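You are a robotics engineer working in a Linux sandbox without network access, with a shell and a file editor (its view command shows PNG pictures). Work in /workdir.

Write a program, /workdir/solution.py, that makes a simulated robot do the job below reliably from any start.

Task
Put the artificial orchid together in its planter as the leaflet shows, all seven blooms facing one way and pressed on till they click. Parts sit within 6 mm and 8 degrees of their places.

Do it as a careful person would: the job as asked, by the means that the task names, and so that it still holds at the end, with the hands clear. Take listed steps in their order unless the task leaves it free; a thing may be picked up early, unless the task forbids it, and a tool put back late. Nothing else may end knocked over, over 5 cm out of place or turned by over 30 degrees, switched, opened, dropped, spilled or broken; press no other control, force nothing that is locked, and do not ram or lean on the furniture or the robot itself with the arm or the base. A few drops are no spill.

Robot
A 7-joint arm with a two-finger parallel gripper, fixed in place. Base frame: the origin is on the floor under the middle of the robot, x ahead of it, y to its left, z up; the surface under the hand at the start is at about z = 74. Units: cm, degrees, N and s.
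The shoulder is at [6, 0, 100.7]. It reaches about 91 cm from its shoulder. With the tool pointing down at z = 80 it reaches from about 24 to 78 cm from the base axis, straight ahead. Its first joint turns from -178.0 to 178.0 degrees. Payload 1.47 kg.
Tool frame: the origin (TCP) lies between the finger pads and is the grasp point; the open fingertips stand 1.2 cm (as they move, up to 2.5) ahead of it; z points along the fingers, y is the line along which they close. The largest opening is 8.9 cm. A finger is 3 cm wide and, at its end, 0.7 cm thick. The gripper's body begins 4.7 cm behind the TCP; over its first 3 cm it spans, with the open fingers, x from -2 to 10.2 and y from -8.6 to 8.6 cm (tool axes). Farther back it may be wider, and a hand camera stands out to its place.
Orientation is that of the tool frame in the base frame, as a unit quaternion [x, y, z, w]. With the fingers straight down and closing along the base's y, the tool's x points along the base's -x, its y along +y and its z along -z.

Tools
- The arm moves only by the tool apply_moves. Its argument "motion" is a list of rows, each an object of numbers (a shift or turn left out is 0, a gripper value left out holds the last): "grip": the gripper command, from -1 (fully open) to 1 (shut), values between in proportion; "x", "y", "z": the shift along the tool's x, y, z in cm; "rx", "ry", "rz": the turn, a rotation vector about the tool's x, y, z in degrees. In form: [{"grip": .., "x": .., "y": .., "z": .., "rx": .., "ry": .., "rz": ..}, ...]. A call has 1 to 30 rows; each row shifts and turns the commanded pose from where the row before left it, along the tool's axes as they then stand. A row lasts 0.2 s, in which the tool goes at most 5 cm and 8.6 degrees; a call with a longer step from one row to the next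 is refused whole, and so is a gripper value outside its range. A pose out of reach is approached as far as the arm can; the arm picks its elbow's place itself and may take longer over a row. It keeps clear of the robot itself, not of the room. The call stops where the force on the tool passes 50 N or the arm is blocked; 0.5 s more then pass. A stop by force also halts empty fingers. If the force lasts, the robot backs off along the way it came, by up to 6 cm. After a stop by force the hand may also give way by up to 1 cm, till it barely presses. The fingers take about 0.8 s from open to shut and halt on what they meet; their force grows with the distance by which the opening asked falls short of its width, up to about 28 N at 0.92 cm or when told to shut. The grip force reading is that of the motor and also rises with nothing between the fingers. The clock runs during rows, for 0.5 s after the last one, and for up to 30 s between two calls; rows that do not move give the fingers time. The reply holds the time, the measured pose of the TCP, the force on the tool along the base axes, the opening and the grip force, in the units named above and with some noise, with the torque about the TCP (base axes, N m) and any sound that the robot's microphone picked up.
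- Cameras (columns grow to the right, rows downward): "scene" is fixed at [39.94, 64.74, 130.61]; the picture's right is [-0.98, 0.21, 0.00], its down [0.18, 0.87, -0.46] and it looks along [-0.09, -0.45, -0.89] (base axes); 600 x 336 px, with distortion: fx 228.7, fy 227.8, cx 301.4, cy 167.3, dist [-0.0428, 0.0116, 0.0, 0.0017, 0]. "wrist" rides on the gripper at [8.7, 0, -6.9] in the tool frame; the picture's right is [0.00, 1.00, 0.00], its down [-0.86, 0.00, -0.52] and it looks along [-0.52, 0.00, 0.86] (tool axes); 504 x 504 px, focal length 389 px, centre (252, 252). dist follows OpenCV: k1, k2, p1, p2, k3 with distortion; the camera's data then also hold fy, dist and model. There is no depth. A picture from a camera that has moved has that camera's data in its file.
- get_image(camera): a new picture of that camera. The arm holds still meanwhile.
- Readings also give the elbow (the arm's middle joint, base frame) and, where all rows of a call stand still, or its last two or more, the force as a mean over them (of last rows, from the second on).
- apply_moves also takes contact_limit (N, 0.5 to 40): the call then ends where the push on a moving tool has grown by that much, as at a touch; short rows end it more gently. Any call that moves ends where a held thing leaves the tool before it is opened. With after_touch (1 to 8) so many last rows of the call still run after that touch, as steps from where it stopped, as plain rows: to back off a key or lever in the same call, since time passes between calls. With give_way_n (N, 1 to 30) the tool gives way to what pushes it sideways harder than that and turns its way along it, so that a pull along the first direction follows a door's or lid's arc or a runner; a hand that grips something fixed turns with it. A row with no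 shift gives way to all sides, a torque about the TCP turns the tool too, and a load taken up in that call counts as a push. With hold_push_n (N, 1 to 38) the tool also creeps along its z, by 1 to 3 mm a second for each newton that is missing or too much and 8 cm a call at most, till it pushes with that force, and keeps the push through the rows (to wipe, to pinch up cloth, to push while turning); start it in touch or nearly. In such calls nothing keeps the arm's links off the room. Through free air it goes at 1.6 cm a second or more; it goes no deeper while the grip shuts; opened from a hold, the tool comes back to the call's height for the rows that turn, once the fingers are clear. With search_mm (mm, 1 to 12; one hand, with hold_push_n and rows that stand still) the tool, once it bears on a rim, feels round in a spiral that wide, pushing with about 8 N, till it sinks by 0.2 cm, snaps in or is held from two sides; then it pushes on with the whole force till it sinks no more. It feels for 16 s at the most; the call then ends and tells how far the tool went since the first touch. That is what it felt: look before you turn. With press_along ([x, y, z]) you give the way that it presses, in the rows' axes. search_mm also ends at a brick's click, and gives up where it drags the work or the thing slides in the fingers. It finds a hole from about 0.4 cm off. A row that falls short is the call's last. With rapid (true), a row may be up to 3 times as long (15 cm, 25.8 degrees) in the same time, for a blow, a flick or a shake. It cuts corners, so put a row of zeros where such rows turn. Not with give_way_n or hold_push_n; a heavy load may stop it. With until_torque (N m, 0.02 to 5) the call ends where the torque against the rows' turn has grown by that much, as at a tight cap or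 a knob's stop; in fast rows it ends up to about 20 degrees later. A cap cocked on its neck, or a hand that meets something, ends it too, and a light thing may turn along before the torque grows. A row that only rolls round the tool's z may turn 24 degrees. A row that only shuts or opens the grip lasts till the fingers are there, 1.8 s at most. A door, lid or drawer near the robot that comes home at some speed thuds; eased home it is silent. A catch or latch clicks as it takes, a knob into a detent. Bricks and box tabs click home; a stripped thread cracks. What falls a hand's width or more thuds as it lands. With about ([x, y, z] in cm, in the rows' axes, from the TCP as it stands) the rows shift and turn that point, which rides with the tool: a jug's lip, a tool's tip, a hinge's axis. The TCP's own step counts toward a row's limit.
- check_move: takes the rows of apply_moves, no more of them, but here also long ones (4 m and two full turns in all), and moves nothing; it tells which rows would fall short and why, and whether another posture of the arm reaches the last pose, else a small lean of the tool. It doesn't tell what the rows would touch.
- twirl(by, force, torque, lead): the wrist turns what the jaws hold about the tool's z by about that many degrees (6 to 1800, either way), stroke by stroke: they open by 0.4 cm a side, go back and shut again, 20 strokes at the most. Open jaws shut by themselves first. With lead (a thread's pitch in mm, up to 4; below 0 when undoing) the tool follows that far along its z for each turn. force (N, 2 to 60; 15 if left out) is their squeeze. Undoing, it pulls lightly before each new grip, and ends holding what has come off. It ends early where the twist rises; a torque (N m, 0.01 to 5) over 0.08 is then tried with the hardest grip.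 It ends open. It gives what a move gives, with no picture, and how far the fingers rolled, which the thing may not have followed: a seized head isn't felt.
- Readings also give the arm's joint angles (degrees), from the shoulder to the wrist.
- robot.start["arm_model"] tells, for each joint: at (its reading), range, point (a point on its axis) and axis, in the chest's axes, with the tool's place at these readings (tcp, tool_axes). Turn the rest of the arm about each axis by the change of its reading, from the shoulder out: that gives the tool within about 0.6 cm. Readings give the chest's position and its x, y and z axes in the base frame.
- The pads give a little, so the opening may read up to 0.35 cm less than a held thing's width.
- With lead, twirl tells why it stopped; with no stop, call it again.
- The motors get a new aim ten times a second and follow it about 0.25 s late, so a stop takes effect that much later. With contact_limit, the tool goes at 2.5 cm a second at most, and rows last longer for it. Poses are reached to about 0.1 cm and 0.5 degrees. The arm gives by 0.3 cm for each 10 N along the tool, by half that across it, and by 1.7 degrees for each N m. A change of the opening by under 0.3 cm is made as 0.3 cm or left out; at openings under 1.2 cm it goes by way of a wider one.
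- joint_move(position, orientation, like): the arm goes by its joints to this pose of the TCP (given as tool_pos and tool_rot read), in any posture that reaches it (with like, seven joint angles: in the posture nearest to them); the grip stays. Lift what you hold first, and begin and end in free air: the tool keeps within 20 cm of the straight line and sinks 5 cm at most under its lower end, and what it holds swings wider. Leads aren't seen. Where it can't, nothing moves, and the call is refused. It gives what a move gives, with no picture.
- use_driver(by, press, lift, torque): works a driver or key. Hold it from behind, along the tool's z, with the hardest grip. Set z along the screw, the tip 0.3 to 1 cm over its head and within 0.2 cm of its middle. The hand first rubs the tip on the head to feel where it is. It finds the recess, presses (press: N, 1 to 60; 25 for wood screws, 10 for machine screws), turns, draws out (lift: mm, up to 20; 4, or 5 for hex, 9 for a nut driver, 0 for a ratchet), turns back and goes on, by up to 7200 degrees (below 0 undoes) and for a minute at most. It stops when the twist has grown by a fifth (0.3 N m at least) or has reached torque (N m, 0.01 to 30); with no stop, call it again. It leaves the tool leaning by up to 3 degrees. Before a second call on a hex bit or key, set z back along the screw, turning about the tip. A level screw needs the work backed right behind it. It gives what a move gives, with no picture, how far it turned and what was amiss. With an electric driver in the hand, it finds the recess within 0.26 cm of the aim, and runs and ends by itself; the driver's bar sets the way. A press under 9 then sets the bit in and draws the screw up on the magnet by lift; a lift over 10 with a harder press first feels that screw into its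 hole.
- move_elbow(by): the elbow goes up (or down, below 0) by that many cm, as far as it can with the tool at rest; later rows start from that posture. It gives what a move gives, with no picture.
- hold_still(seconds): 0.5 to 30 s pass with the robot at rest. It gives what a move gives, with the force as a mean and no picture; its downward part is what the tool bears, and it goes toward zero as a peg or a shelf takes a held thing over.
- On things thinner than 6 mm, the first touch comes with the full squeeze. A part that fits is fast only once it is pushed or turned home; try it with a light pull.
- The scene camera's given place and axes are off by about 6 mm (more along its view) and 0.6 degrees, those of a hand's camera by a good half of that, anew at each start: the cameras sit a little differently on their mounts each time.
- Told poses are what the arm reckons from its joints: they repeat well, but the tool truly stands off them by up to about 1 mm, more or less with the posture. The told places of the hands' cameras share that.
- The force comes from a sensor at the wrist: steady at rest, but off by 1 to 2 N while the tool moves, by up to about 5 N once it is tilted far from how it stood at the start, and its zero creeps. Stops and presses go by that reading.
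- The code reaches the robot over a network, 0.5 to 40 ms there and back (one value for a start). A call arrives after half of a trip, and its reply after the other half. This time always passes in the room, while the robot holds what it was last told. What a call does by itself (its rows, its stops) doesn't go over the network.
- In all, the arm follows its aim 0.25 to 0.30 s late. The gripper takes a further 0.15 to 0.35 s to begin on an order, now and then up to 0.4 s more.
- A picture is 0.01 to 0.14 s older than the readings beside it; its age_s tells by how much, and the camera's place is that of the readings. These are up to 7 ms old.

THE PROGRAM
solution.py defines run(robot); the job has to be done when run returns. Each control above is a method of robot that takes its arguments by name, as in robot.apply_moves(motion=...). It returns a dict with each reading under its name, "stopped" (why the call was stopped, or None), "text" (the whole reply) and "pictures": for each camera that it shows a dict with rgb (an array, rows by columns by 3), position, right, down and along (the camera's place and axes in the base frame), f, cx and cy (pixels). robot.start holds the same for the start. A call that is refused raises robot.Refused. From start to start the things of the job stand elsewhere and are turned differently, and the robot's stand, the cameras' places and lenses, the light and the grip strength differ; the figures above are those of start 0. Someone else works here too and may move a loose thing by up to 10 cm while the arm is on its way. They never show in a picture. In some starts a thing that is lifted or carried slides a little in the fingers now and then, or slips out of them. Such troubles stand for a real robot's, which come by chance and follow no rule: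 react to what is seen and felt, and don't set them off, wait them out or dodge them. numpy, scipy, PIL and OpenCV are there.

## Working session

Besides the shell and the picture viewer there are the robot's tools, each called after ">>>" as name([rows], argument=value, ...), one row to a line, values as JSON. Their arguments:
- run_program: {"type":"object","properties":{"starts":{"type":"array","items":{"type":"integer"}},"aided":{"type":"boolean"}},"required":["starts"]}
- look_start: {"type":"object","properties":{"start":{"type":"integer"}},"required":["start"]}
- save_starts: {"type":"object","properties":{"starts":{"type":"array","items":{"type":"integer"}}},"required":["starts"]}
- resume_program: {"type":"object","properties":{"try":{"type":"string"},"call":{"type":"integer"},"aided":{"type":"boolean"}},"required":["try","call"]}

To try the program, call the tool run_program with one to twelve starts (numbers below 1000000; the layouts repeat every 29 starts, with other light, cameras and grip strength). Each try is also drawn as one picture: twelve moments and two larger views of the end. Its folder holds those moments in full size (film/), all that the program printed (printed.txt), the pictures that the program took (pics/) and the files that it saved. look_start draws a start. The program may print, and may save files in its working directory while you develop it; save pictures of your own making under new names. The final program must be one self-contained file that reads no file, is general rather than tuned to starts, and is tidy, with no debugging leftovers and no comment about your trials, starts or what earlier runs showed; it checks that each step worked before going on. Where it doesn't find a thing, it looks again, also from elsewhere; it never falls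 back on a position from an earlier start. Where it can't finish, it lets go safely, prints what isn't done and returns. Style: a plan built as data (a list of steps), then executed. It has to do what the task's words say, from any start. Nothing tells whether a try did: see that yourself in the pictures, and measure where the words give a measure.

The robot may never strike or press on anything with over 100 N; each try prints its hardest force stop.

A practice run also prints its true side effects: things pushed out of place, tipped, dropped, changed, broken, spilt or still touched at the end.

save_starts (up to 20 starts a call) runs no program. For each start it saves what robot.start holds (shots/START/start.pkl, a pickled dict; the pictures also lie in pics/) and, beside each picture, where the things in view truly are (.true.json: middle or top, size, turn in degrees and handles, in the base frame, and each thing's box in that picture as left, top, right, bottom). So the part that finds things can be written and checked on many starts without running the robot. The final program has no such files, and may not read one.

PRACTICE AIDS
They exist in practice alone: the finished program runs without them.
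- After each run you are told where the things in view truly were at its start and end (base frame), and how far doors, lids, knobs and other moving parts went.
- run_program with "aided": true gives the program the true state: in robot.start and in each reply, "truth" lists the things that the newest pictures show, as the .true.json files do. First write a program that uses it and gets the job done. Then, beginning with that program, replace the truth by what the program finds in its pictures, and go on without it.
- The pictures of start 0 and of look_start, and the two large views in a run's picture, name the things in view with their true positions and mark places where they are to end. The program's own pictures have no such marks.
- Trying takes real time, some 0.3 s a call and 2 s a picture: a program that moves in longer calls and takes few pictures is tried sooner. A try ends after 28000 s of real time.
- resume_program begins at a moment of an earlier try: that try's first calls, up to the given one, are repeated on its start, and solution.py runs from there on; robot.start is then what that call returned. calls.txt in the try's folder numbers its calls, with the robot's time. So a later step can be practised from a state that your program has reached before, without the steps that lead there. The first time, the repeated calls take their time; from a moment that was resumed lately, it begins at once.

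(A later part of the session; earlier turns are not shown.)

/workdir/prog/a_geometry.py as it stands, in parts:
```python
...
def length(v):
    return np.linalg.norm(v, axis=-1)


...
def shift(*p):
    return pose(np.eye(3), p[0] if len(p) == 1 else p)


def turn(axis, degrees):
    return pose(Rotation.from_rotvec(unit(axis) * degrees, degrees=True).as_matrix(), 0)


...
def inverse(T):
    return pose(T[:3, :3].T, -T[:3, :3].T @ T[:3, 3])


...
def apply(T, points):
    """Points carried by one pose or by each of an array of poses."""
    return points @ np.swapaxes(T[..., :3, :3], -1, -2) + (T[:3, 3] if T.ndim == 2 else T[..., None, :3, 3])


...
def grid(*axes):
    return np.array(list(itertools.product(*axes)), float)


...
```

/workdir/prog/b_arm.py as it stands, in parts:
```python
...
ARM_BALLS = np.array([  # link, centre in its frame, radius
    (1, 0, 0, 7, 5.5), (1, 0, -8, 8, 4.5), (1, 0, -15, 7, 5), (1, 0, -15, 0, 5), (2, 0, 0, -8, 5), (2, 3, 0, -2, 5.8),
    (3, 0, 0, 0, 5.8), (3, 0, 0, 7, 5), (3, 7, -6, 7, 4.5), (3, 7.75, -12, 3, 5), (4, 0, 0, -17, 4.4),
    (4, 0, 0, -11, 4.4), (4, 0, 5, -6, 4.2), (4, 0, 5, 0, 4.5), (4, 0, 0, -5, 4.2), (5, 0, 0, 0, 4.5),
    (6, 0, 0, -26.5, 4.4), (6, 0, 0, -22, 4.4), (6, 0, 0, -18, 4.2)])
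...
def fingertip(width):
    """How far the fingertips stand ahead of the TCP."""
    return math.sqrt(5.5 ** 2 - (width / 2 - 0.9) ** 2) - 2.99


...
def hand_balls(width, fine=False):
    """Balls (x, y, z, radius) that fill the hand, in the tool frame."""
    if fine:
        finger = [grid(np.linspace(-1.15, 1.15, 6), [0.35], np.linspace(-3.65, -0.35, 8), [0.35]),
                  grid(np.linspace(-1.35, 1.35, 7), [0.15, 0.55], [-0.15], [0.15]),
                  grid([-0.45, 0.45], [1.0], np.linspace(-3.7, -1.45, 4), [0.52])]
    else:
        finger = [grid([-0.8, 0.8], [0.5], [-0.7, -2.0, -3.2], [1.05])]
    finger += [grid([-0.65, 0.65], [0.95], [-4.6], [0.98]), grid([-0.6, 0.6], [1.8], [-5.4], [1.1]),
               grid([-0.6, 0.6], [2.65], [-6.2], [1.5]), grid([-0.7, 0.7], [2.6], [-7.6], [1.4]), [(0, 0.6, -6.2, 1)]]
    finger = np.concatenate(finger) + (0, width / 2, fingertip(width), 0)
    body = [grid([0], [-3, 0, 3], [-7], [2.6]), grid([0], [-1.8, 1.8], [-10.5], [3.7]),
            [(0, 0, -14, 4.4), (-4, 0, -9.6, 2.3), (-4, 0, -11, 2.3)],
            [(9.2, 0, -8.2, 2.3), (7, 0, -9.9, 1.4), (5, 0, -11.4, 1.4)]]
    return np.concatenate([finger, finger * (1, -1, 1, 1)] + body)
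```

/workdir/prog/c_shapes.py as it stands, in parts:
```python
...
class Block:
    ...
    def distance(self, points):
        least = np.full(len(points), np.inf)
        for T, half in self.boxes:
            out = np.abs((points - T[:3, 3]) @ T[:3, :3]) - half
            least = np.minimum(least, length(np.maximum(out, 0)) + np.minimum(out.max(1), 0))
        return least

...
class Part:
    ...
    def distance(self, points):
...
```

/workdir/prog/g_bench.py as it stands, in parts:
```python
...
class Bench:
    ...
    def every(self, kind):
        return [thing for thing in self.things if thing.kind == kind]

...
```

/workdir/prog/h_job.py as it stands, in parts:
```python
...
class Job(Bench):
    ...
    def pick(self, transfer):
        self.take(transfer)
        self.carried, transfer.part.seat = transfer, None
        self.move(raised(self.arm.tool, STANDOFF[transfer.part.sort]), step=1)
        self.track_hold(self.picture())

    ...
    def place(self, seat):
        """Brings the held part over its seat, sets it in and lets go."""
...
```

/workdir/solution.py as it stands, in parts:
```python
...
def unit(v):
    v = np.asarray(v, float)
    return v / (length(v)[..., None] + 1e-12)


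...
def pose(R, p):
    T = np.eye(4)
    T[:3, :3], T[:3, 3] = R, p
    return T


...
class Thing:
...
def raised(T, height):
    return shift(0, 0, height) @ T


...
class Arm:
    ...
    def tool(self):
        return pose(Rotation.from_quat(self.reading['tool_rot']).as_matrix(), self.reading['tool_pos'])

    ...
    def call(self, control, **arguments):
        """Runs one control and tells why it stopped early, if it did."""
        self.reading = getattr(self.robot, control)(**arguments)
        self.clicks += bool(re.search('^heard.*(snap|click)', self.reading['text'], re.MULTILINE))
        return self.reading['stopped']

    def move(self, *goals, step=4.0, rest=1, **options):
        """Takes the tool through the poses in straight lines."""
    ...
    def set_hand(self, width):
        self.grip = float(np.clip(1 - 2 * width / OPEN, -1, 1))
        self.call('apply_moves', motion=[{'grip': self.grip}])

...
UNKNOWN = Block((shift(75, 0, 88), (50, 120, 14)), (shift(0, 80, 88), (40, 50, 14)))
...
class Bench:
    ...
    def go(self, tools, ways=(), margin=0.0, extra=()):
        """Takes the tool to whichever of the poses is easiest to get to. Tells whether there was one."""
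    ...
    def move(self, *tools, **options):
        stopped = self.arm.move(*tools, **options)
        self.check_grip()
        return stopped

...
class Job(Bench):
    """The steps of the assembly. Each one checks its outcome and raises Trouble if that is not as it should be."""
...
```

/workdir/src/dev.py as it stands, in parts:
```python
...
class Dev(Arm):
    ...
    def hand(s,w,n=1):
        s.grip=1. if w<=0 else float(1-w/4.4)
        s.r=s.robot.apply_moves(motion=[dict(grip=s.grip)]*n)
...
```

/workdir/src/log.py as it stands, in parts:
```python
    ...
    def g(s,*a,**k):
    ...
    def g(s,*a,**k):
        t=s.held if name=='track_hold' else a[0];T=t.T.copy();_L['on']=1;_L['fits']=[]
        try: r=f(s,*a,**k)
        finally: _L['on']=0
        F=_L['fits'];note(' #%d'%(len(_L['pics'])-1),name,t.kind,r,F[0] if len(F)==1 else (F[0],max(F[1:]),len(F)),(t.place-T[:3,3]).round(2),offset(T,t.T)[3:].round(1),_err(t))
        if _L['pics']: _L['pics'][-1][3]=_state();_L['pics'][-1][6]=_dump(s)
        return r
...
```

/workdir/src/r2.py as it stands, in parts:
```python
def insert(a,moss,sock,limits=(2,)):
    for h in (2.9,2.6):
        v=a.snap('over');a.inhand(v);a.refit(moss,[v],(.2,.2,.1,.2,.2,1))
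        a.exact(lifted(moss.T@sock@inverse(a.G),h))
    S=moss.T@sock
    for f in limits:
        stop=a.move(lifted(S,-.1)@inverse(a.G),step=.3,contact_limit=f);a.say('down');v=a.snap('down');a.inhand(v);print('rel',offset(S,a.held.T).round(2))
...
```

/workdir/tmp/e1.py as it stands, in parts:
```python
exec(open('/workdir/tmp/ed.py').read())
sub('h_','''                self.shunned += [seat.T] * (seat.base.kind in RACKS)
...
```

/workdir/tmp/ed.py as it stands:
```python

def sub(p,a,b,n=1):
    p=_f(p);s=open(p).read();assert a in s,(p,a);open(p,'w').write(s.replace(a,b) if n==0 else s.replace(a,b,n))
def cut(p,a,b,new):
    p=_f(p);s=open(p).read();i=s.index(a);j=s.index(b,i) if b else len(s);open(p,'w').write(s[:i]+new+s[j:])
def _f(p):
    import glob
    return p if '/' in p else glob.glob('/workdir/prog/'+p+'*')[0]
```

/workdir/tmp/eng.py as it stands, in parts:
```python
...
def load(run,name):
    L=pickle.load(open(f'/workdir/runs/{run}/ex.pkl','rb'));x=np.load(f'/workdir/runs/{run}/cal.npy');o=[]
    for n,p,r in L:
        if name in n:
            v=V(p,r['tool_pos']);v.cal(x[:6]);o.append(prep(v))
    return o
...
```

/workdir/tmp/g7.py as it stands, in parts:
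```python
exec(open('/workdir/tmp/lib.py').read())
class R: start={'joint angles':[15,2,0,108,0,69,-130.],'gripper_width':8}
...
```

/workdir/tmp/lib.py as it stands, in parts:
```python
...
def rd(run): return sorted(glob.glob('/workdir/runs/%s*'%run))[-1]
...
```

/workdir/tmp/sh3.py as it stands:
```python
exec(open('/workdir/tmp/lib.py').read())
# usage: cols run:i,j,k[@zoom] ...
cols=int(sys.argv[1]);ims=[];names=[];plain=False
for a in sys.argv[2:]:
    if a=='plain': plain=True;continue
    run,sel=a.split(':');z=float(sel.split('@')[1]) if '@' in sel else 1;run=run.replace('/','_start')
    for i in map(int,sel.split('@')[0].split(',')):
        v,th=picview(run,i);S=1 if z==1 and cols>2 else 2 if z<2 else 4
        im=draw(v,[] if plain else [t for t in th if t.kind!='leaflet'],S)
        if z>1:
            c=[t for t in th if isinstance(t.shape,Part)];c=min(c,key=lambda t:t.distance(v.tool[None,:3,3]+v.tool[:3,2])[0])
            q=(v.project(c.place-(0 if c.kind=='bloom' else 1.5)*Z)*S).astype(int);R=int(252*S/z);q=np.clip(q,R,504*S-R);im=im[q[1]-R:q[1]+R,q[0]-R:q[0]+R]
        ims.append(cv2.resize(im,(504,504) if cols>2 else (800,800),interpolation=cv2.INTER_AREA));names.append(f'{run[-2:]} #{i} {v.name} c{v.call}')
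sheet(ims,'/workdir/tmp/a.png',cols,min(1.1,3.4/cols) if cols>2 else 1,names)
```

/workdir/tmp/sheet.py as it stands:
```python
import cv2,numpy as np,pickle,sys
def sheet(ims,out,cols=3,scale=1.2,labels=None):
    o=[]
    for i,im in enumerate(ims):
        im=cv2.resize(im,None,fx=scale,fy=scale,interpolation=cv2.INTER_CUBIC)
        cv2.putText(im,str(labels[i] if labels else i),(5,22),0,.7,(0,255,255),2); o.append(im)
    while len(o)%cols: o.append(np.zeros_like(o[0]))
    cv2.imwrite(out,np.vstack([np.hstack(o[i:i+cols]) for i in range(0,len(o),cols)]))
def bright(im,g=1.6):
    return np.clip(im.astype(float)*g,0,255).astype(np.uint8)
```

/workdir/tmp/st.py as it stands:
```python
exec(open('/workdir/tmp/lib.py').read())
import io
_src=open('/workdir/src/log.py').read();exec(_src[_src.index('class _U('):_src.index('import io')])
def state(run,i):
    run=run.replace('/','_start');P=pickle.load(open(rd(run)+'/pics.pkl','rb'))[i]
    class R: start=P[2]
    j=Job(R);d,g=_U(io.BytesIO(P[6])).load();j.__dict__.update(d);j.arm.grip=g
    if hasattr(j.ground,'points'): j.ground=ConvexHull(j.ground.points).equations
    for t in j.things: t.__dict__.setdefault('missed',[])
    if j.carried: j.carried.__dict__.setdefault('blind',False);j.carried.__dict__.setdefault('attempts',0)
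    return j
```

```bash
cd /workdir && python tmp/sh3.py 3 046/87:129@3 046/87:157@3 046/87:129 && python - <<'E'
exec(open('/workdir/tmp/st.py').read())
P=pickle.load(open(rd('046_start87')+'/pics.pkl','rb'))
last=None
for i,p in enumerate(P):
    tr=[x for x in p[4] or () if isinstance(x,dict) and x['name']=='orchid bloom' and length(np.array(x['centre'][:2])-(52,38))<2]
    if tr and str(tr[0])[:90]!=last:
        k={a:b for a,b in tr[0].items() if a not in('box','name')}
        if str(k)!=last: print(i,p[2]['time_s'],k)
        last=str(k)
E
```

```text
0 6.5 {'centre': [51.9, 37.8, 78.5], 'size': [4.8, 1.8, 4.4], 'yaw': -47.0, 'tilt': 4, 'foot_top_z': [76.2, 80.7]}
92 774.3 {'centre': [51.9, 37.8, 78.5], 'size': [4.8, 1.8, 4.4], 'yaw': -47.0, 'tilt': 3, 'foot_top_z': [76.2, 80.7]}
98 844.0 {'centre': [51.9, 37.8, 78.5], 'size': [4.8, 1.8, 4.4], 'yaw': -47.0, 'tilt': 4, 'foot_top_z': [76.2, 80.7]}
111 986.1 {'centre': [51.8, 37.9, 78.5], 'size': [4.8, 1.8, 4.4], 'yaw': -74.0, 'tilt': 7, 'foot_top_z': [76.1, 80.9]}
123 1052.0 {'centre': [51.8, 38.0, 78.5], 'size': [4.8, 1.8, 4.4], 'yaw': -86.0, 'tilt': 6, 'foot_top_z': [76.2, 80.8]}
130 1116.7 {'centre': [51.8, 37.9, 78.5], 'size': [4.8, 1.8, 4.4], 'yaw': -81.0, 'tilt': 6, 'foot_top_z': [76.2, 80.8]}
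168 1396.8 {'centre': [51.8, 37.9, 78.5], 'size': [4.8, 1.8, 4.4], 'yaw': -77.0, 'tilt': 7, 'foot_top_z': [76.2, 80.8]}
178 1465.9 {'centre': [51.8, 37.9, 78.5], 'size': [4.8, 1.8, 4.4], 'yaw': -74.0, 'tilt': 7, 'foot_top_z': [76.2, 80.8]}
188 1510.9 {'centre': [51.8, 37.8, 78.5], 'size': [4.8, 1.8, 4.4], 'yaw': -71.0, 'tilt': 6, 'foot_top_z': [76.2, 80.8]}
198 1550.2 {'centre': [51.8, 37.9, 81.4], 'size': [4.8, 1.8, 4.4], 'yaw': -64.0, 'tilt': 5, 'foot_top_z': [79.1, 83.8]}
```

View /workdir/tmp/a.png

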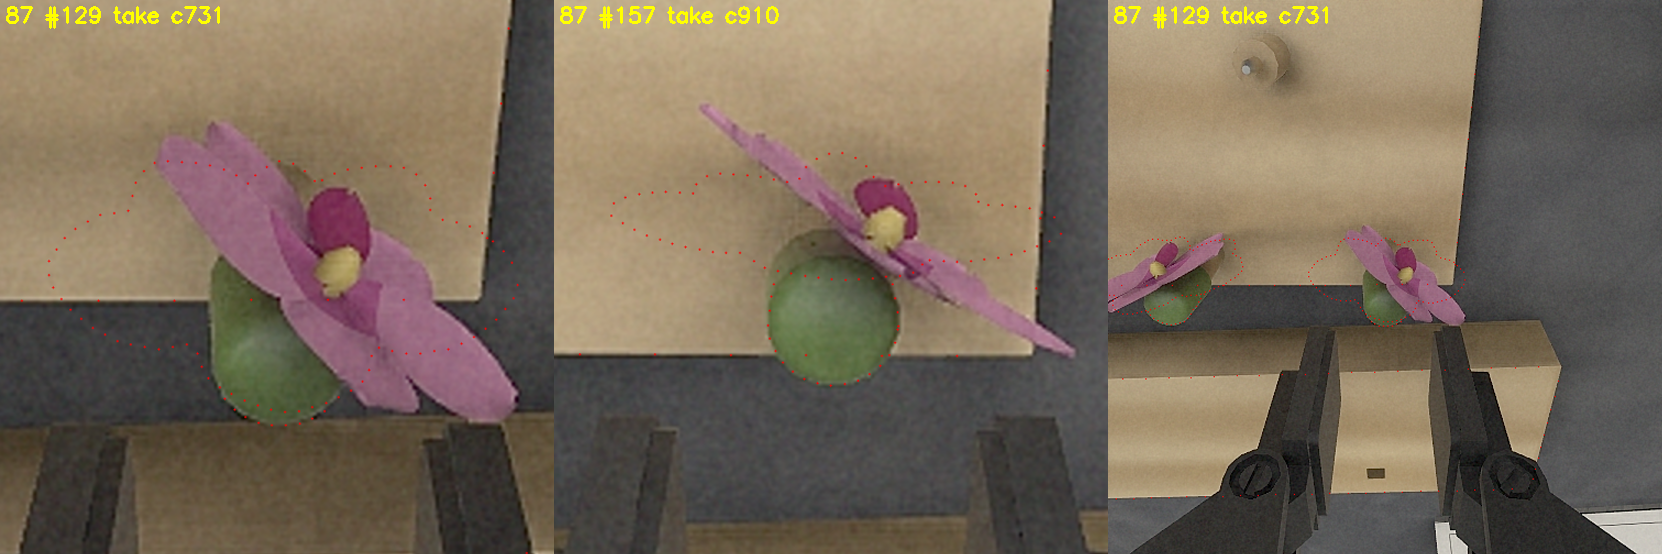

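```bash
cd /workdir && awk '$1>=500 && $1<=580' runs/046_start88/log.txt | grep -v " #.* track \(leaf rack\|spike rack\|bloom rack\|planter\|moss\|leaflet\)" | cut -c1-200 | head -24; awk '$1>=530 && $1<=715' runs/046_start86/log.txt | grep -v " #.* track \(leaf rack\|spike rack\|bloom rack\|planter\|moss\|leaflet\)" | cut -c1-200 | head -40; python tmp/top.py 046/88:-1 046/86:-1
```

```text
 500.5       shut w 0.0 F [0.2, -0.4, 0.6]
 501.6     TROUBLE the short spike slipped out of the hand
 501.6  survey
 532.1  fit_parts moss planter 1
 532.1  make_room
 532.1  fit_parts long leaf moss 2
 532.1  fit_parts short leaf moss 2
 532.1  make_room
 532.1  fit_parts short spike moss 1
 532.1    examine short spike[40.9,36.2,75.9]
 537.7     go [6] -> False 
 552.1    plan short spike[41.0,36.1,76.0] [1] -> None 
 552.1     plan short spike[41.0,36.1,76.0] [17] -> None 
 552.1    plan_over_rack short spike[41.0,36.1,76.0] [1] -> None 
 552.1     plan short spike[41.0,36.1,76.0] [12] -> None 
 552.1     plan short spike[41.0,36.1,76.0] [16] -> None 
 552.1     plan short spike[41.0,36.1,76.0] [16] -> None 
 552.1     plan short spike[41.0,36.1,76.0] [8] -> <short spike[41.0,36.1,76.0] stem0 lean 85/85 seat:room[42.6,22.8,77.4]37 cost 362> 
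 552.1    plan_over_table short spike[41.0,36.1,76.0] [1] -> <short spike[41.0,36.1,76.0] stem0 lean 85/85 seat:room[42.6,22.8,77.4]37 cost 612> (4s)
 552.1   choose short spike [1] -> <short spike[41.0,36.1,76.0] stem0 lean 85/85 seat:room[42.6,22.8,77.4]37 cost 612> (6s)
 552.1   pick <short spike[41.0,36.1,76.0] stem0 lean 85/85 seat:room[42.6,22.8,77.4]37 cost 612>
 569.0     #77 track short spike True (0.94, 326) [-0.02 -0.02  0.1 ] [-0.1  0.3  0.1] err [-0.   0.1 -0. ]
 572.2      move 4 left [-0.03  0.    0.01] F [ 0.  -0.8  0.7] w 1.73 
 572.2      shut w 0.61 F [-0.1, -0.7, 3.7]
 534.5    plan short spike[62.2,51.9,74.8] [1] -> None 
 534.5     plan short spike[62.2,51.9,74.8] [18] -> <short spike[62.2,51.9,74.8] stem0 lean 1/90 seat:leaf rack[-11.1,-2.0,0.0]-90 cost 639> 
 534.5    plan_over_rack short spike[62.2,51.9,74.8] [1] -> <short spike[62.2,51.9,74.8] stem0 lean 1/90 seat:leaf rack[-11.1,-2.0,0.0]-90 cost 681> 
 534.5     plan short spike[62.2,51.9,74.8] [14] -> <short spike[62.2,51.9,74.8] stem0 lean 1/0 seat:room[53.9,33.4,76.0]39 cost 286> 
 534.5    plan_over_table short spike[62.2,51.9,74.8] [1] -> <short spike[62.2,51.9,74.8] stem0 lean 1/0 seat:room[53.9,33.4,76.0]39 cost 536> 
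 534.5   choose short spike [1] -> <short spike[62.2,51.9,74.8] stem0 lean 1/0 seat:room[53.9,33.4,76.0]39 cost 536> (3s)
 534.5   pick <short spike[62.2,51.9,74.8] stem0 lean 1/0 seat:room[53.9,33.4,76.0]39 cost 536>
 544.4     #73 track short spike True (0.98, 303) [0.09 0.   0.18] [-1.4  0.1 -0. ] err [-0.1  0.   0.2]
 547.8      move 4 left [ 0.05  0.02 -0.02] F [-0.1  0.1  0. ] w 1.76 
 547.8      shut w 0.6 F [-0.2, 0.3, 0.0]
 552.0     #74 track_hold short spike True ((0.66, 155), (0.95, 169), 73) [-0.06  0.03 -0.15] [ 0.9 -0.9  0.5] err [-0.1  0.1  0. ]
 552.0    plan short spike[62.3,51.9,79.3] [1] -> None 
 552.0     plan short spike[62.3,51.9,79.3] [18] -> None 
 552.0    plan_over_rack short spike[62.3,51.9,79.3] [1] -> None 
 552.0     plan short spike[62.3,51.9,79.3] [14] -> <short spike[62.3,51.9,79.3] stem0 lean 2/1 seat:room[53.9,33.4,76.0]39 cost 11> 
 552.0    plan_over_table short spike[62.3,51.9,79.3] [1] -> <short spike[62.3,51.9,79.3] stem0 lean 2/1 seat:room[53.9,33.4,76.0]39 cost 261> 
 552.0   choose short spike [1] -> <short spike[62.3,51.9,79.3] stem0 lean 2/1 seat:room[53.9,33.4,76.0]39 cost 261> 
 552.0   lay_down seat:room[53.9,33.4,76.0]39
 565.4      move 3 left [-0.06  0.07 -0.11] F [-0.2  0.  -0.1] w 0.6 
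 568.3    examine short spike[54.0,33.4,74.7]
 570.1     go [12] -> False 
 570.1     go [12] -> False 
 584.5     go [8] -> False 
 592.4    plan short spike[54.0,33.4,74.8] [1] -> None 
 592.4     plan short spike[54.0,33.4,74.8] [18] -> None 
 592.4    plan_over_rack short spike[54.0,33.4,74.8] [1] -> None 
 592.4     plan short spike[54.0,33.4,74.8] [14] -> None 
 592.4     plan short spike[54.0,33.4,74.8] [16] -> None 
 592.4     plan short spike[54.0,33.4,74.8] [16] -> None 
 592.4     plan short spike[54.0,33.4,74.8] [6] -> None 
 592.4    plan_over_table short spike[54.0,33.4,74.8] [1] -> None 
 592.4    TROUBLE the hand has no way to put a short spike in its place
 592.4  survey
 640.4    #85 track short spike True (0.95, 932) [ 0.04 -0.01 -0.06] [ 0.3 -0.  -0.3] err [0.  0.1 0.1]
 640.4  fit_parts moss planter 1
 640.4  make_room
 640.4  fit_parts long leaf moss 2
 640.4  fit_parts short leaf moss 2
 640.4  make_room
 640.4  fit_parts short spike moss 1
046/88:-1 short spike [41.5 44.9 83.7] up [-0.55 -0.35  0.76]
046/86:-1 short spike [52.9 42.8 74.7] up [ 0.01 -1.   -0.02]
```

View /workdir/tmp/a.png

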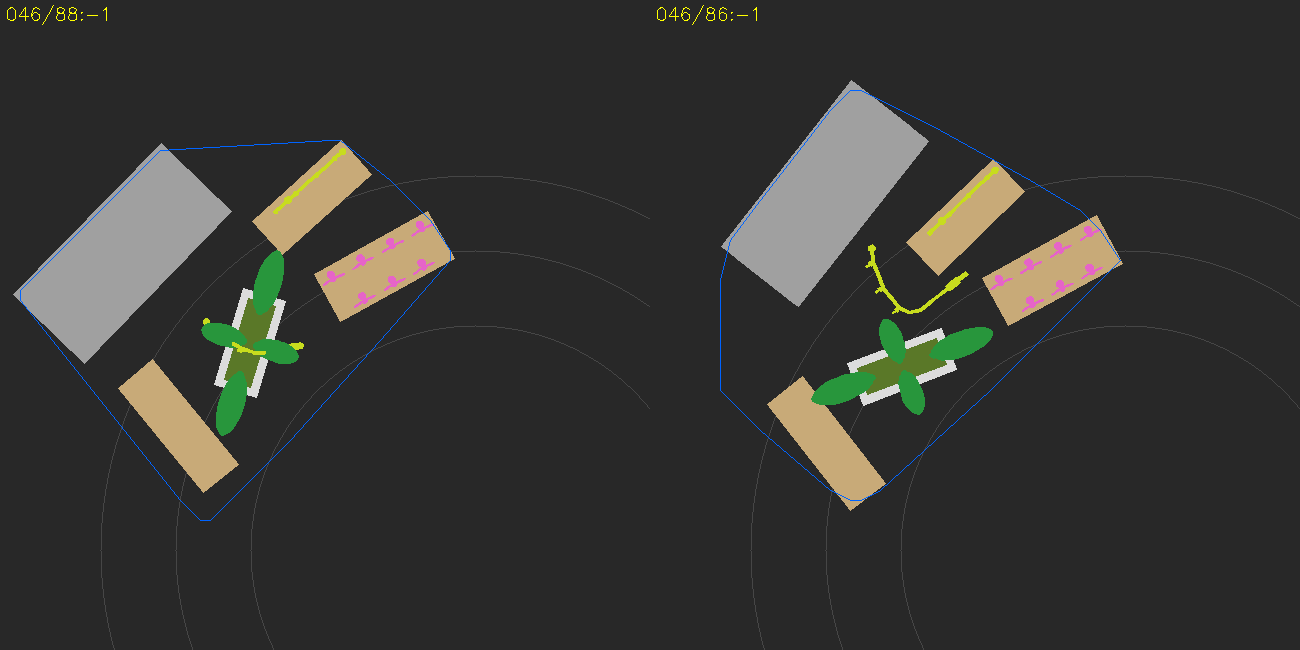

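```bash
cd /workdir && for d in runs/0*; do [ -f $d/log.txt ] || continue; if grep -q "slipped out" $d/log.txt; then python - $d <<'E'
import sys,re
d=sys.argv[1];L=open(d+'/log.txt').read().split('\n');pick=''
for i,l in enumerate(L):
    if ' pick <' in l: pick=l
    if 'TROUBLE' in l and 'slipped out' in l and not any('DROP' in x for x in L[max(0,i-8):i]):
        m=re.search(r'pick <(.*?)\[.*?\] (\S+) lean (\S+)',pick)
        pre=[x.strip()[:130] for x in L[max(0,i-2):i]]
        print(d[5:],m and m.groups(),pick[:6],'|',l[:6],pre[-1][7:120])
E
fi; done; ls runs | wc -l; for d in runs/0*; do [ -f $d/log.txt ] && grep -c " pick <" $d/log.txt; done | paste -sd+ | bc; cat runs/0*/log.txt | grep -o " pick <[a-z ]*\[[^]]*\] [a-z]*" | sed 's/\[.*\]//' | sort | uniq -c
```

```text
039_start46 ('bloom', 'cap0', '2/1')  807.7 |  831.6      !! joint_move call 552 the held thing left the tool; the commanded pose is now the measured one ['heard: thu
042_start53 ('long leaf', 'faces0', '12/67')  215.2 |  234.6     !! apply_moves call 161 stopped in row 5: the held thing left the tool; the commanded pose is now the measure
042_start53 ('long leaf', 'faces0', '10/67')  347.8 |  368.7     !! apply_moves call 257 stopped in row 6: the held thing left the tool; the commanded pose is now the measure
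042_start54 ('short leaf', 'faces0', '7/72')  401.2 |  430.8      !! joint_move call 288 the held thing left the tool; the commanded pose is now the measured one ['heard: thu
045_start84 ('long leaf', 'faces0', '9/66')  208.0 |  220.8     !! apply_moves call 143 stopped in row 6: the held thing left the tool; the commanded pose is now the measure
123
    327  pick <bloom cap
      9  pick <bloom petals
      1  pick <long leaf collar
     70  pick <long leaf edges
     83  pick <long leaf faces
     63  pick <moss sides
      8  pick <short leaf collar
     69  pick <short leaf edges
    100  pick <short leaf faces
     16  pick <short spike bend
     46  pick <short spike stem
     38  pick <tall spike bend
     14  pick <tall spike stembash: bc: command not found
```

```bash
cd /workdir && cat > tmp/p1.py <<'E'
exec(open('/workdir/tmp/st.py').read())
for run,I in (('046/85',(37,)),('045/56',(36,37,38,49))):
  for i in I:
    j=state(run,i);lf=[t for t in j.every('short leaf') if t.place[1]<55][0]
    T=j.arm.tool;c=apply(lf.T,(lf.shape.hull.min(0)+lf.shape.hull.max(0))/2)
    print(run,i,T[:3,3].round(1),'est centre',c.round(1),'place',lf.place.round(1),'up',lf.T[2,:3].round(2))
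    for w in (1.0,2.2):
        B=np.r_[hand_balls(w,True),ARM_BALLS[-3:,1:]];g=lf.distance(apply(T,B[:,:3]))-B[:,3];k=g.argmin();print('  ',w,g[k].round(2),B[k])
    P=apply(inverse(T),apply(lf.T,lf.shape.skin));k=np.argsort(length(P[:,:2]))[:1];print('   nearest to axis',P[k].round(1))
E
python tmp/p1.py
```

```text
046/85 37 [20.1 48.4 82.5] est centre [11.6 47.4 73.8] place [11.2 43.1 73.2] up [-0.08  0.87  0.49]
   1.0 0.74 [ 0.  -3.  -7.   2.6]
   2.2 0.65 [ 0.7        -3.7        -5.09363757  1.4       ]
   nearest to axis [[ 0.6 -5.8 -5.2]]
045/56 36 [20.2 47.8 83.2] est centre [11.6 47.5 73.9] place [11.1 43.1 73.3] up [-0.08  0.87  0.48]
   1.0 1.84 [ 0.  -3.  -7.   2.6]
   2.2 1.66 [ 0.6        -3.75       -3.69363757  1.5       ]
   nearest to axis [[ 1.  -6.7 -4.8]]
045/56 37 [20.1 47.8 82.7] est centre [11.6 47.5 73.9] place [11.1 43.1 73.3] up [-0.08  0.87  0.48]
   1.0 1.29 [ 0.  -3.  -7.   2.6]
   2.2 1.12 [ 0.7        -3.7        -5.09363757  1.4       ]
   nearest to axis [[ 0.9 -6.1 -4.9]]
045/56 38 [15.8 48.4 83.5] est centre [11.6 47.5 73.9] place [11.1 43.1 73.3] up [-0.08  0.87  0.48]
   1.0 2.73 [ 0.6        -3.15       -3.70456474  1.5       ]
   2.2 2.33 [ 0.6        -3.75       -3.69363757  1.5       ]
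   nearest to axis [[ 0.9 -5.9 -0.4]]
045/56 49 [24.2 58.8 84.6] est centre [11.4 47.4 73.4] place [11.  43.1 72.5] up [-0.11  0.7   0.7 ]
   1.0 12.23 [-1.35       -1.05        2.34543526  0.15      ]
   2.2 11.8 [-1.35       -1.65        2.35636243  0.15      ]
   nearest to axis [[ -3.7 -11.6  11.9]]
```

```bash
cd /workdir && cat > tmp/t2.py <<'E'
def run(robot):
    j=Job(robot);p=robot.start['pictures']['scene'];C=np.array(p['position']);a=np.array(p['along']);r=np.array(p['right']);d=np.array(p['down'])
    out=[]
    j.move(raised(j.arm.tool,10))
    ok=False
    for dist in (17,20,24):
        tools=[]
        for zdir in (d,r,-r,unit(d+r),unit(d-r)):
            x=a
            for s in (1,-1):
                T=pose(np.column_stack([s*x,np.cross(zdir,s*x),zdir]),C+dist*a+6*zdir)
                if s==1: tools.append(T)
        if j.go(tools,extra=[Thing('unknown',np.eye(4),UNKNOWN)]): ok=True;break
    print(ok,dist,j.arm.tool.round(2))
    for w in (8.8,5.5,2.3,1.0):
        j.arm.set_hand(w);j.arm.call('hold_still',seconds=1)
        q=robot.get_image(camera='scene')['pictures']['scene'];out.append((j.arm.width,j.arm.tool,q))
    import pickle;pickle.dump(out,open('hand.pkl','wb'))
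E
cat prog/*.py tmp/t2.py > solution.py
```

```text
(no output)
```

>>> run_program(starts=[0], aided=true)

```text
start 0: the program ran to its end; ended at 15 s after 15 calls; force stops 0; side effects: none; picture: runs/047_start0/film.png
truly, at the start (base frame, cm): stone planter middle [36.8, 47.9, 77.5], turned -55.0 degrees; moss block middle [27.6, 41.7, 76.0], turned -45.0 degrees; long leaf middle [19.9, 76.7, 75.3], turned -176.0 degrees; long leaf middle [37.0, 71.6, 75.3], turned -9.0 degrees; short leaf middle [16.7, 42.8, 75.2], turned -24.0 degrees; short leaf middle [1.7, 69.0, 75.2], turned -111.0 degrees; short flower spike middle [61.4, 37.7, 82.7], turned -45.0 degrees; tall flower spike middle [65.2, 41.9, 86.7], turned -45.0 degrees; orchid bloom middle [51.9, 37.8, 78.5], turned -47.0 degrees; orchid bloom middle [56.5, 32.8, 78.5], turned -47.0 degrees; orchid bloom middle [61.1, 27.8, 78.5], turned -47.0 degrees; orchid bloom middle [65.8, 22.8, 78.5], turned -47.0 degrees; orchid bloom middle [49.2, 30.7, 78.5], turned -47.0 degrees; orchid bloom middle [53.8, 25.7, 78.5], turned -47.0 degrees; orchid bloom middle [58.5, 20.7, 78.5], turned -47.0 degrees; bloom peg block middle [56.3, 27.9, 75.9], turned -47.0 degrees
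truly, at the end (base frame, cm): stone planter middle [36.8, 47.9, 77.5], turned -55.0 degrees; long leaf middle [19.9, 76.7, 75.3], turned -176.0 degrees; long leaf middle [37.0, 71.6, 75.3], turned -9.0 degrees; short leaf middle [1.7, 69.0, 75.2], turned -111.0 degrees; short flower spike middle [61.4, 37.7, 82.7], turned -45.0 degrees; tall flower spike middle [65.2, 41.9, 86.7], turned -45.0 degrees; orchid bloom middle [51.9, 37.8, 78.5], turned -47.0 degrees; orchid bloom middle [56.5, 32.8, 78.5], turned -47.0 degrees; orchid bloom middle [61.1, 27.8, 78.5], turned -47.0 degrees; orchid bloom middle [65.8, 22.8, 78.5], turned -47.0 degrees; orchid bloom middle [53.8, 25.7, 78.5], turned -47.0 degrees; orchid bloom middle [58.5, 20.7, 78.5], turned -47.0 degrees; leaflet middle [56.0, 76.2, 87.3], turned -40.0 degrees
True 17 [[-1.0000e-01 -5.6000e-01  8.2000e-01  4.3250e+01]
 [-4.5000e-01  7.6000e-01  4.7000e-01  6.0010e+01]
 [-8.9000e-01 -3.2000e-01 -3.2000e-01  1.1356e+02]
 [ 0.0000e+00  0.0000e+00  0.0000e+00  1.0000e+00]]
```

```bash
cd /workdir && cat > tmp/p2.py <<'E'
exec(open('/workdir/tmp/lib.py').read())
D=pickle.load(open(rd('047_start0')+'/hand.pkl','rb'));ims=[];S=32
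for w,T,q in D:
    # rectify onto the tool's plane x=-1.0 (near face of the links)
    ys,zs=np.meshgrid(np.arange(-10,10,1/S),np.arange(-14,4,1/S))
    P=apply(T,np.stack([np.full(ys.shape,-0.6),ys,zs],-1).reshape(-1,3))
    R=np.array([q['right'],q['down'],q['along']]);L=(P-q['position'])@R.T
    K=np.array([[q['f'],0,q['cx']-.5],[0,q.get('fy',q['f']),q['cy']-.5],[0,0,1]])
    px=cv2.projectPoints(L,np.zeros(3),np.zeros(3),K,np.array(q['dist'],float))[0].reshape(ys.shape+(2,)).astype('f4')
    im=cv2.remap(q['rgb'][...,::-1],px,None,cv2.INTER_CUBIC);im=(255*(im/255.)**.6).astype('u1').copy()
    for x,y,z,r in hand_balls(round(w,1)):
        if abs(x)<2 and y>=0: cv2.circle(im,(int((y+10)*S),int((z+14)*S)),int(r*S),(0,0,255),1)
    for k in range(-10,11): cv2.line(im,((k+10)*S,0),((k+10)*S,6 if k%5 else 16),(0,255,255),1)
    for k in range(-14,5): cv2.line(im,(0,(k+14)*S),(6 if k%5 else 16,(k+14)*S),(0,255,255),1)
    cv2.putText(im,'w=%.2f'%w,(20,40),0,.7,(0,255,255),2);ims.append(im)
cv2.imwrite('/workdir/tmp/a.png',np.vstack([np.hstack(ims[:2]),np.hstack(ims[2:])]))
E
python tmp/p2.py
```

```text
(no output)
```

View /workdir/tmp/a.png

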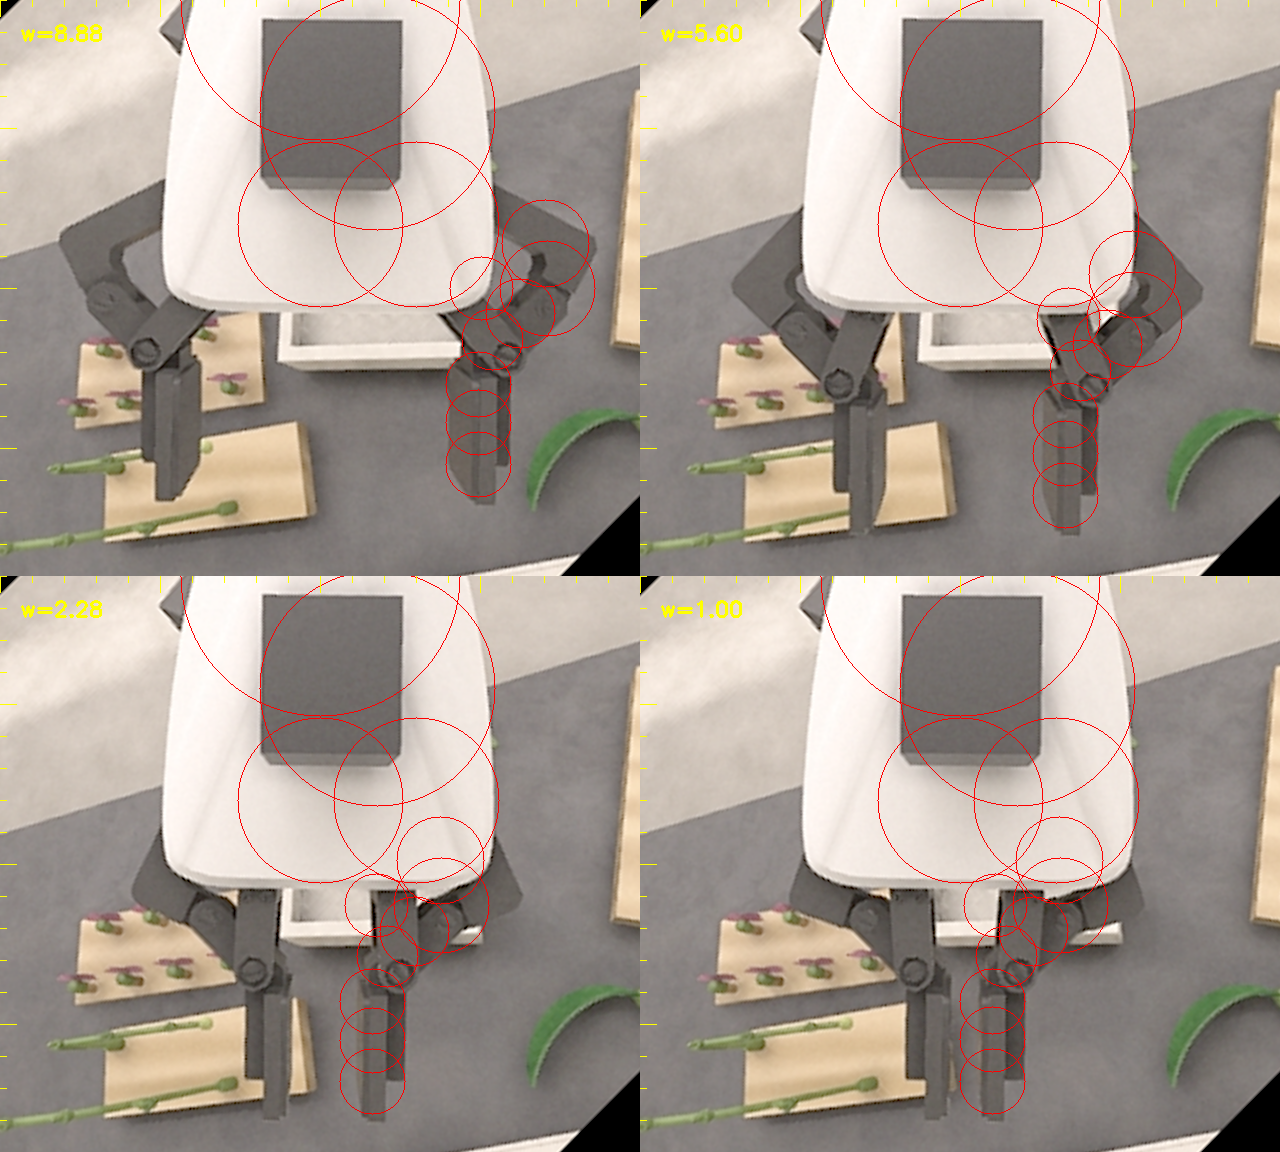

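```bash
cd /workdir && python - <<'E'
exec(open('tmp/ed.py').read())
cut('b',"    finger += [grid([-0.65, 0.65], [0.95]","            [(0, 0, -14, 4.4)",'''    finger += [grid([-0.65, 0.65], [0.95], [-4.6], [0.98]), grid([-0.6, 0.6], [1.8], [-5.4], [1.0]), [(0, 0.6, -6.2, 1)]]
    finger = np.concatenate(finger) + (0, width / 2, fingertip(width), 0)
    knuckle = grid([-0.6, 0.6], [0], [0]) + np.array([(0, 0.1, 5.45), (0, 1.0, 4.9), (0, 1.8, 4.5), (0, 0.95, 3.3)])[:, None]
    swung = shift(0, 3.5, -9.2) @ turn(X, -math.degrees(math.asin((width / 2 - 0.9) / 5.5)))
    finger = np.r_[finger, np.insert(apply(swung, knuckle.reshape(-1, 3)), 3, 0.88, 1)]
    body = [grid([0], [-3, 0, 3], [-7], [2.6]), grid([-1, 1], [-4.1, 4.1], [-5.7], [1.1]), grid([0], [-1.8, 1.8], [-10.5], [3.7]),
''')
E
sed -i 's/if abs(x)<2 and y>=0: cv2.circle(im,(int((y+10)\*S),int((z+14)\*S))/if abs(x)<2 and y>=0: cv2.circle(im,(int((y\/1.026+10.25)*S),int((z+14.3)*S))/' tmp/p2.py; head -5 tmp/lib.py | cut -c1-200; python tmp/p2.py; python tmp/p1.py; cat tmp/g7.py
```

```text
import glob,json,pickle,sys,time
for _f in sorted(glob.glob('/workdir/prog/*.py')): exec(compile(open(_f).read(),_f,'exec'))
sys.path.insert(0,'/workdir/tmp')
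from sheet import sheet
def rundir(s): return sorted(glob.glob(f'/workdir/runs/0[12][0189]_start{s}/ex.pkl'))[-1][:-7]
046/85 37 [20.1 48.4 82.5] est centre [11.6 47.4 73.8] place [11.2 43.1 73.2] up [-0.08  0.87  0.49]
   1.0 0.18 [ 0.6        -4.96796063 -4.58100751  0.88      ]
   2.2 -0.39 [ 0.6        -5.46244589 -4.76843074  0.88      ]
   nearest to axis [[ 0.6 -5.8 -5.2]]
045/56 36 [20.2 47.8 83.2] est centre [11.6 47.5 73.9] place [11.1 43.1 73.3] up [-0.08  0.87  0.48]
   1.0 0.92 [ 0.6        -4.96796063 -4.58100751  0.88      ]
   2.2 0.43 [ 0.6        -5.46244589 -4.76843074  0.88      ]
   nearest to axis [[ 1.  -6.7 -4.8]]
045/56 37 [20.1 47.8 82.7] est centre [11.6 47.5 73.9] place [11.1 43.1 73.3] up [-0.08  0.87  0.48]
   1.0 0.39 [ 0.6        -4.96796063 -4.58100751  0.88      ]
   2.2 -0.13 [ 0.6        -5.46244589 -4.76843074  0.88      ]
   nearest to axis [[ 0.9 -6.1 -4.9]]
045/56 38 [15.8 48.4 83.5] est centre [11.6 47.5 73.9] place [11.1 43.1 73.3] up [-0.08  0.87  0.48]
   1.0 3.11 [ 0.6        -4.96796063 -4.58100751  0.88      ]
   2.2 2.89 [ 0.6        -2.9        -2.89363757  1.        ]
   nearest to axis [[ 0.9 -5.9 -0.4]]
045/56 49 [24.2 58.8 84.6] est centre [11.4 47.4 73.4] place [11.  43.1 72.5] up [-0.11  0.7   0.7 ]
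   1.0 12.23 [-1.35       -1.05        2.34543526  0.15      ]
   2.2 11.8 [-1.35       -1.65        2.35636243  0.15      ]
   nearest to axis [[ -3.7 -11.6  11.9]]
exec(open('/workdir/tmp/lib.py').read())
class R: start={'joint angles':[15,2,0,108,0,69,-130.],'gripper_width':8}
def scene(s):
    m,g,th=pickle.load(open(f'/workdir/tmp/new{s}.pkl','rb'));j=Job(R);j.things+=[Thing(k,T) for k,T in th]
    j.ground=ConvexHull(np.concatenate([apply(t.T,t.shape.hull)[:,:2] for t in j.things[1:]])).equations
    for t in j.things:
        for r in j.things:
            for k,T in RACKS.get(r.kind,()):
                if k==t.kind and length((r.T@T)[:3,3]-t.place)<1: t.seat=Seat(r,T)
    moss,pl=j.the('moss'),j.the('planter');moss.seat=j.seats('moss',pl)[0];moss.T=moss.seat.T
    room(j)
    return j
def room(j):
    moss,pl=j.the('moss'),j.the('planter');s0=j.strain(moss.T)
    t=s0>=1.5 and plan_transfer(moss,[Seat(moss,np.eye(4))],j.besides(moss),j.arm.joints)
    g=j.better_place(t,j.family(pl)) if t else None;d=0
    if g is not None: d=apart(moss.T,g)[0];j.relocate(moss,g)
    return 'M%.0f>%.0f/%.0fcm'%(s0,j.strain(moss.T),d)
if __name__=='__main__':
  for s in map(int,sys.argv[1:]) if len(sys.argv)>1 else range(29,58):
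    j=scene(s);moss=j.the('moss');out=[]
    for kind in ('long leaf','short leaf'):
        for _ in range(2):
            t0=time.time()
            for t in j.every(kind): t.examined=True
            try:
                b=j.choose(kind,j.seats(kind,moss));out.append('%s %s %.0f%s(%.0fs)'%(kind[0],b.family.name+'%.0f'%offset(np.eye(4),b.family.skew)[3],b.cost,'' if b.seat.base is moss else '*' if b.seat.base.kind!='room' else ' REST lean %.0f/%.0f'%(angle((b.part.T@b.grasp)[:3,2],-Z),angle((b.seat.T@b.grasp)[:3,2],-Z)),time.time()-t0));p=b.part
            except Trouble:
                p=[t for t in j.every(kind) if t.base is not moss][0];out.append('%s NONE %s r%.0f/%.0f up %s'%(kind[0],p.place.round(),length(p.place[:2]),length(p.middle[:2]),p.T[2,:3].round(1)))
            p.seat=j.seats(kind,moss)[0];p.T=p.seat.T
    for kind,base,n in (('short spike','moss',1),('bloom','short spike',3),('tall spike','moss',1),('bloom','tall spike',4)):
        for _ in range(n):
            S=j.seats(kind,j.the(base))
            try: b=j.choose(kind,S);p=b.part;out.append('%s %.0f%s%s'%(b.family.name[0],b.cost,'' if b.seat in S else '*','BACK'*bool(kind=='bloom' and (b.grasp@MOUNT)[0,3]<0)))
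            except Trouble: out.append('NONE '+kind);p=[t for t in j.every(kind) if not t.base or t.base.kind in RACKS][0];b=None
            p.seat=b.seat if b and b.seat in S else S[0];p.T=p.seat.T
    print(s,'|'.join(out),flush=True)
```

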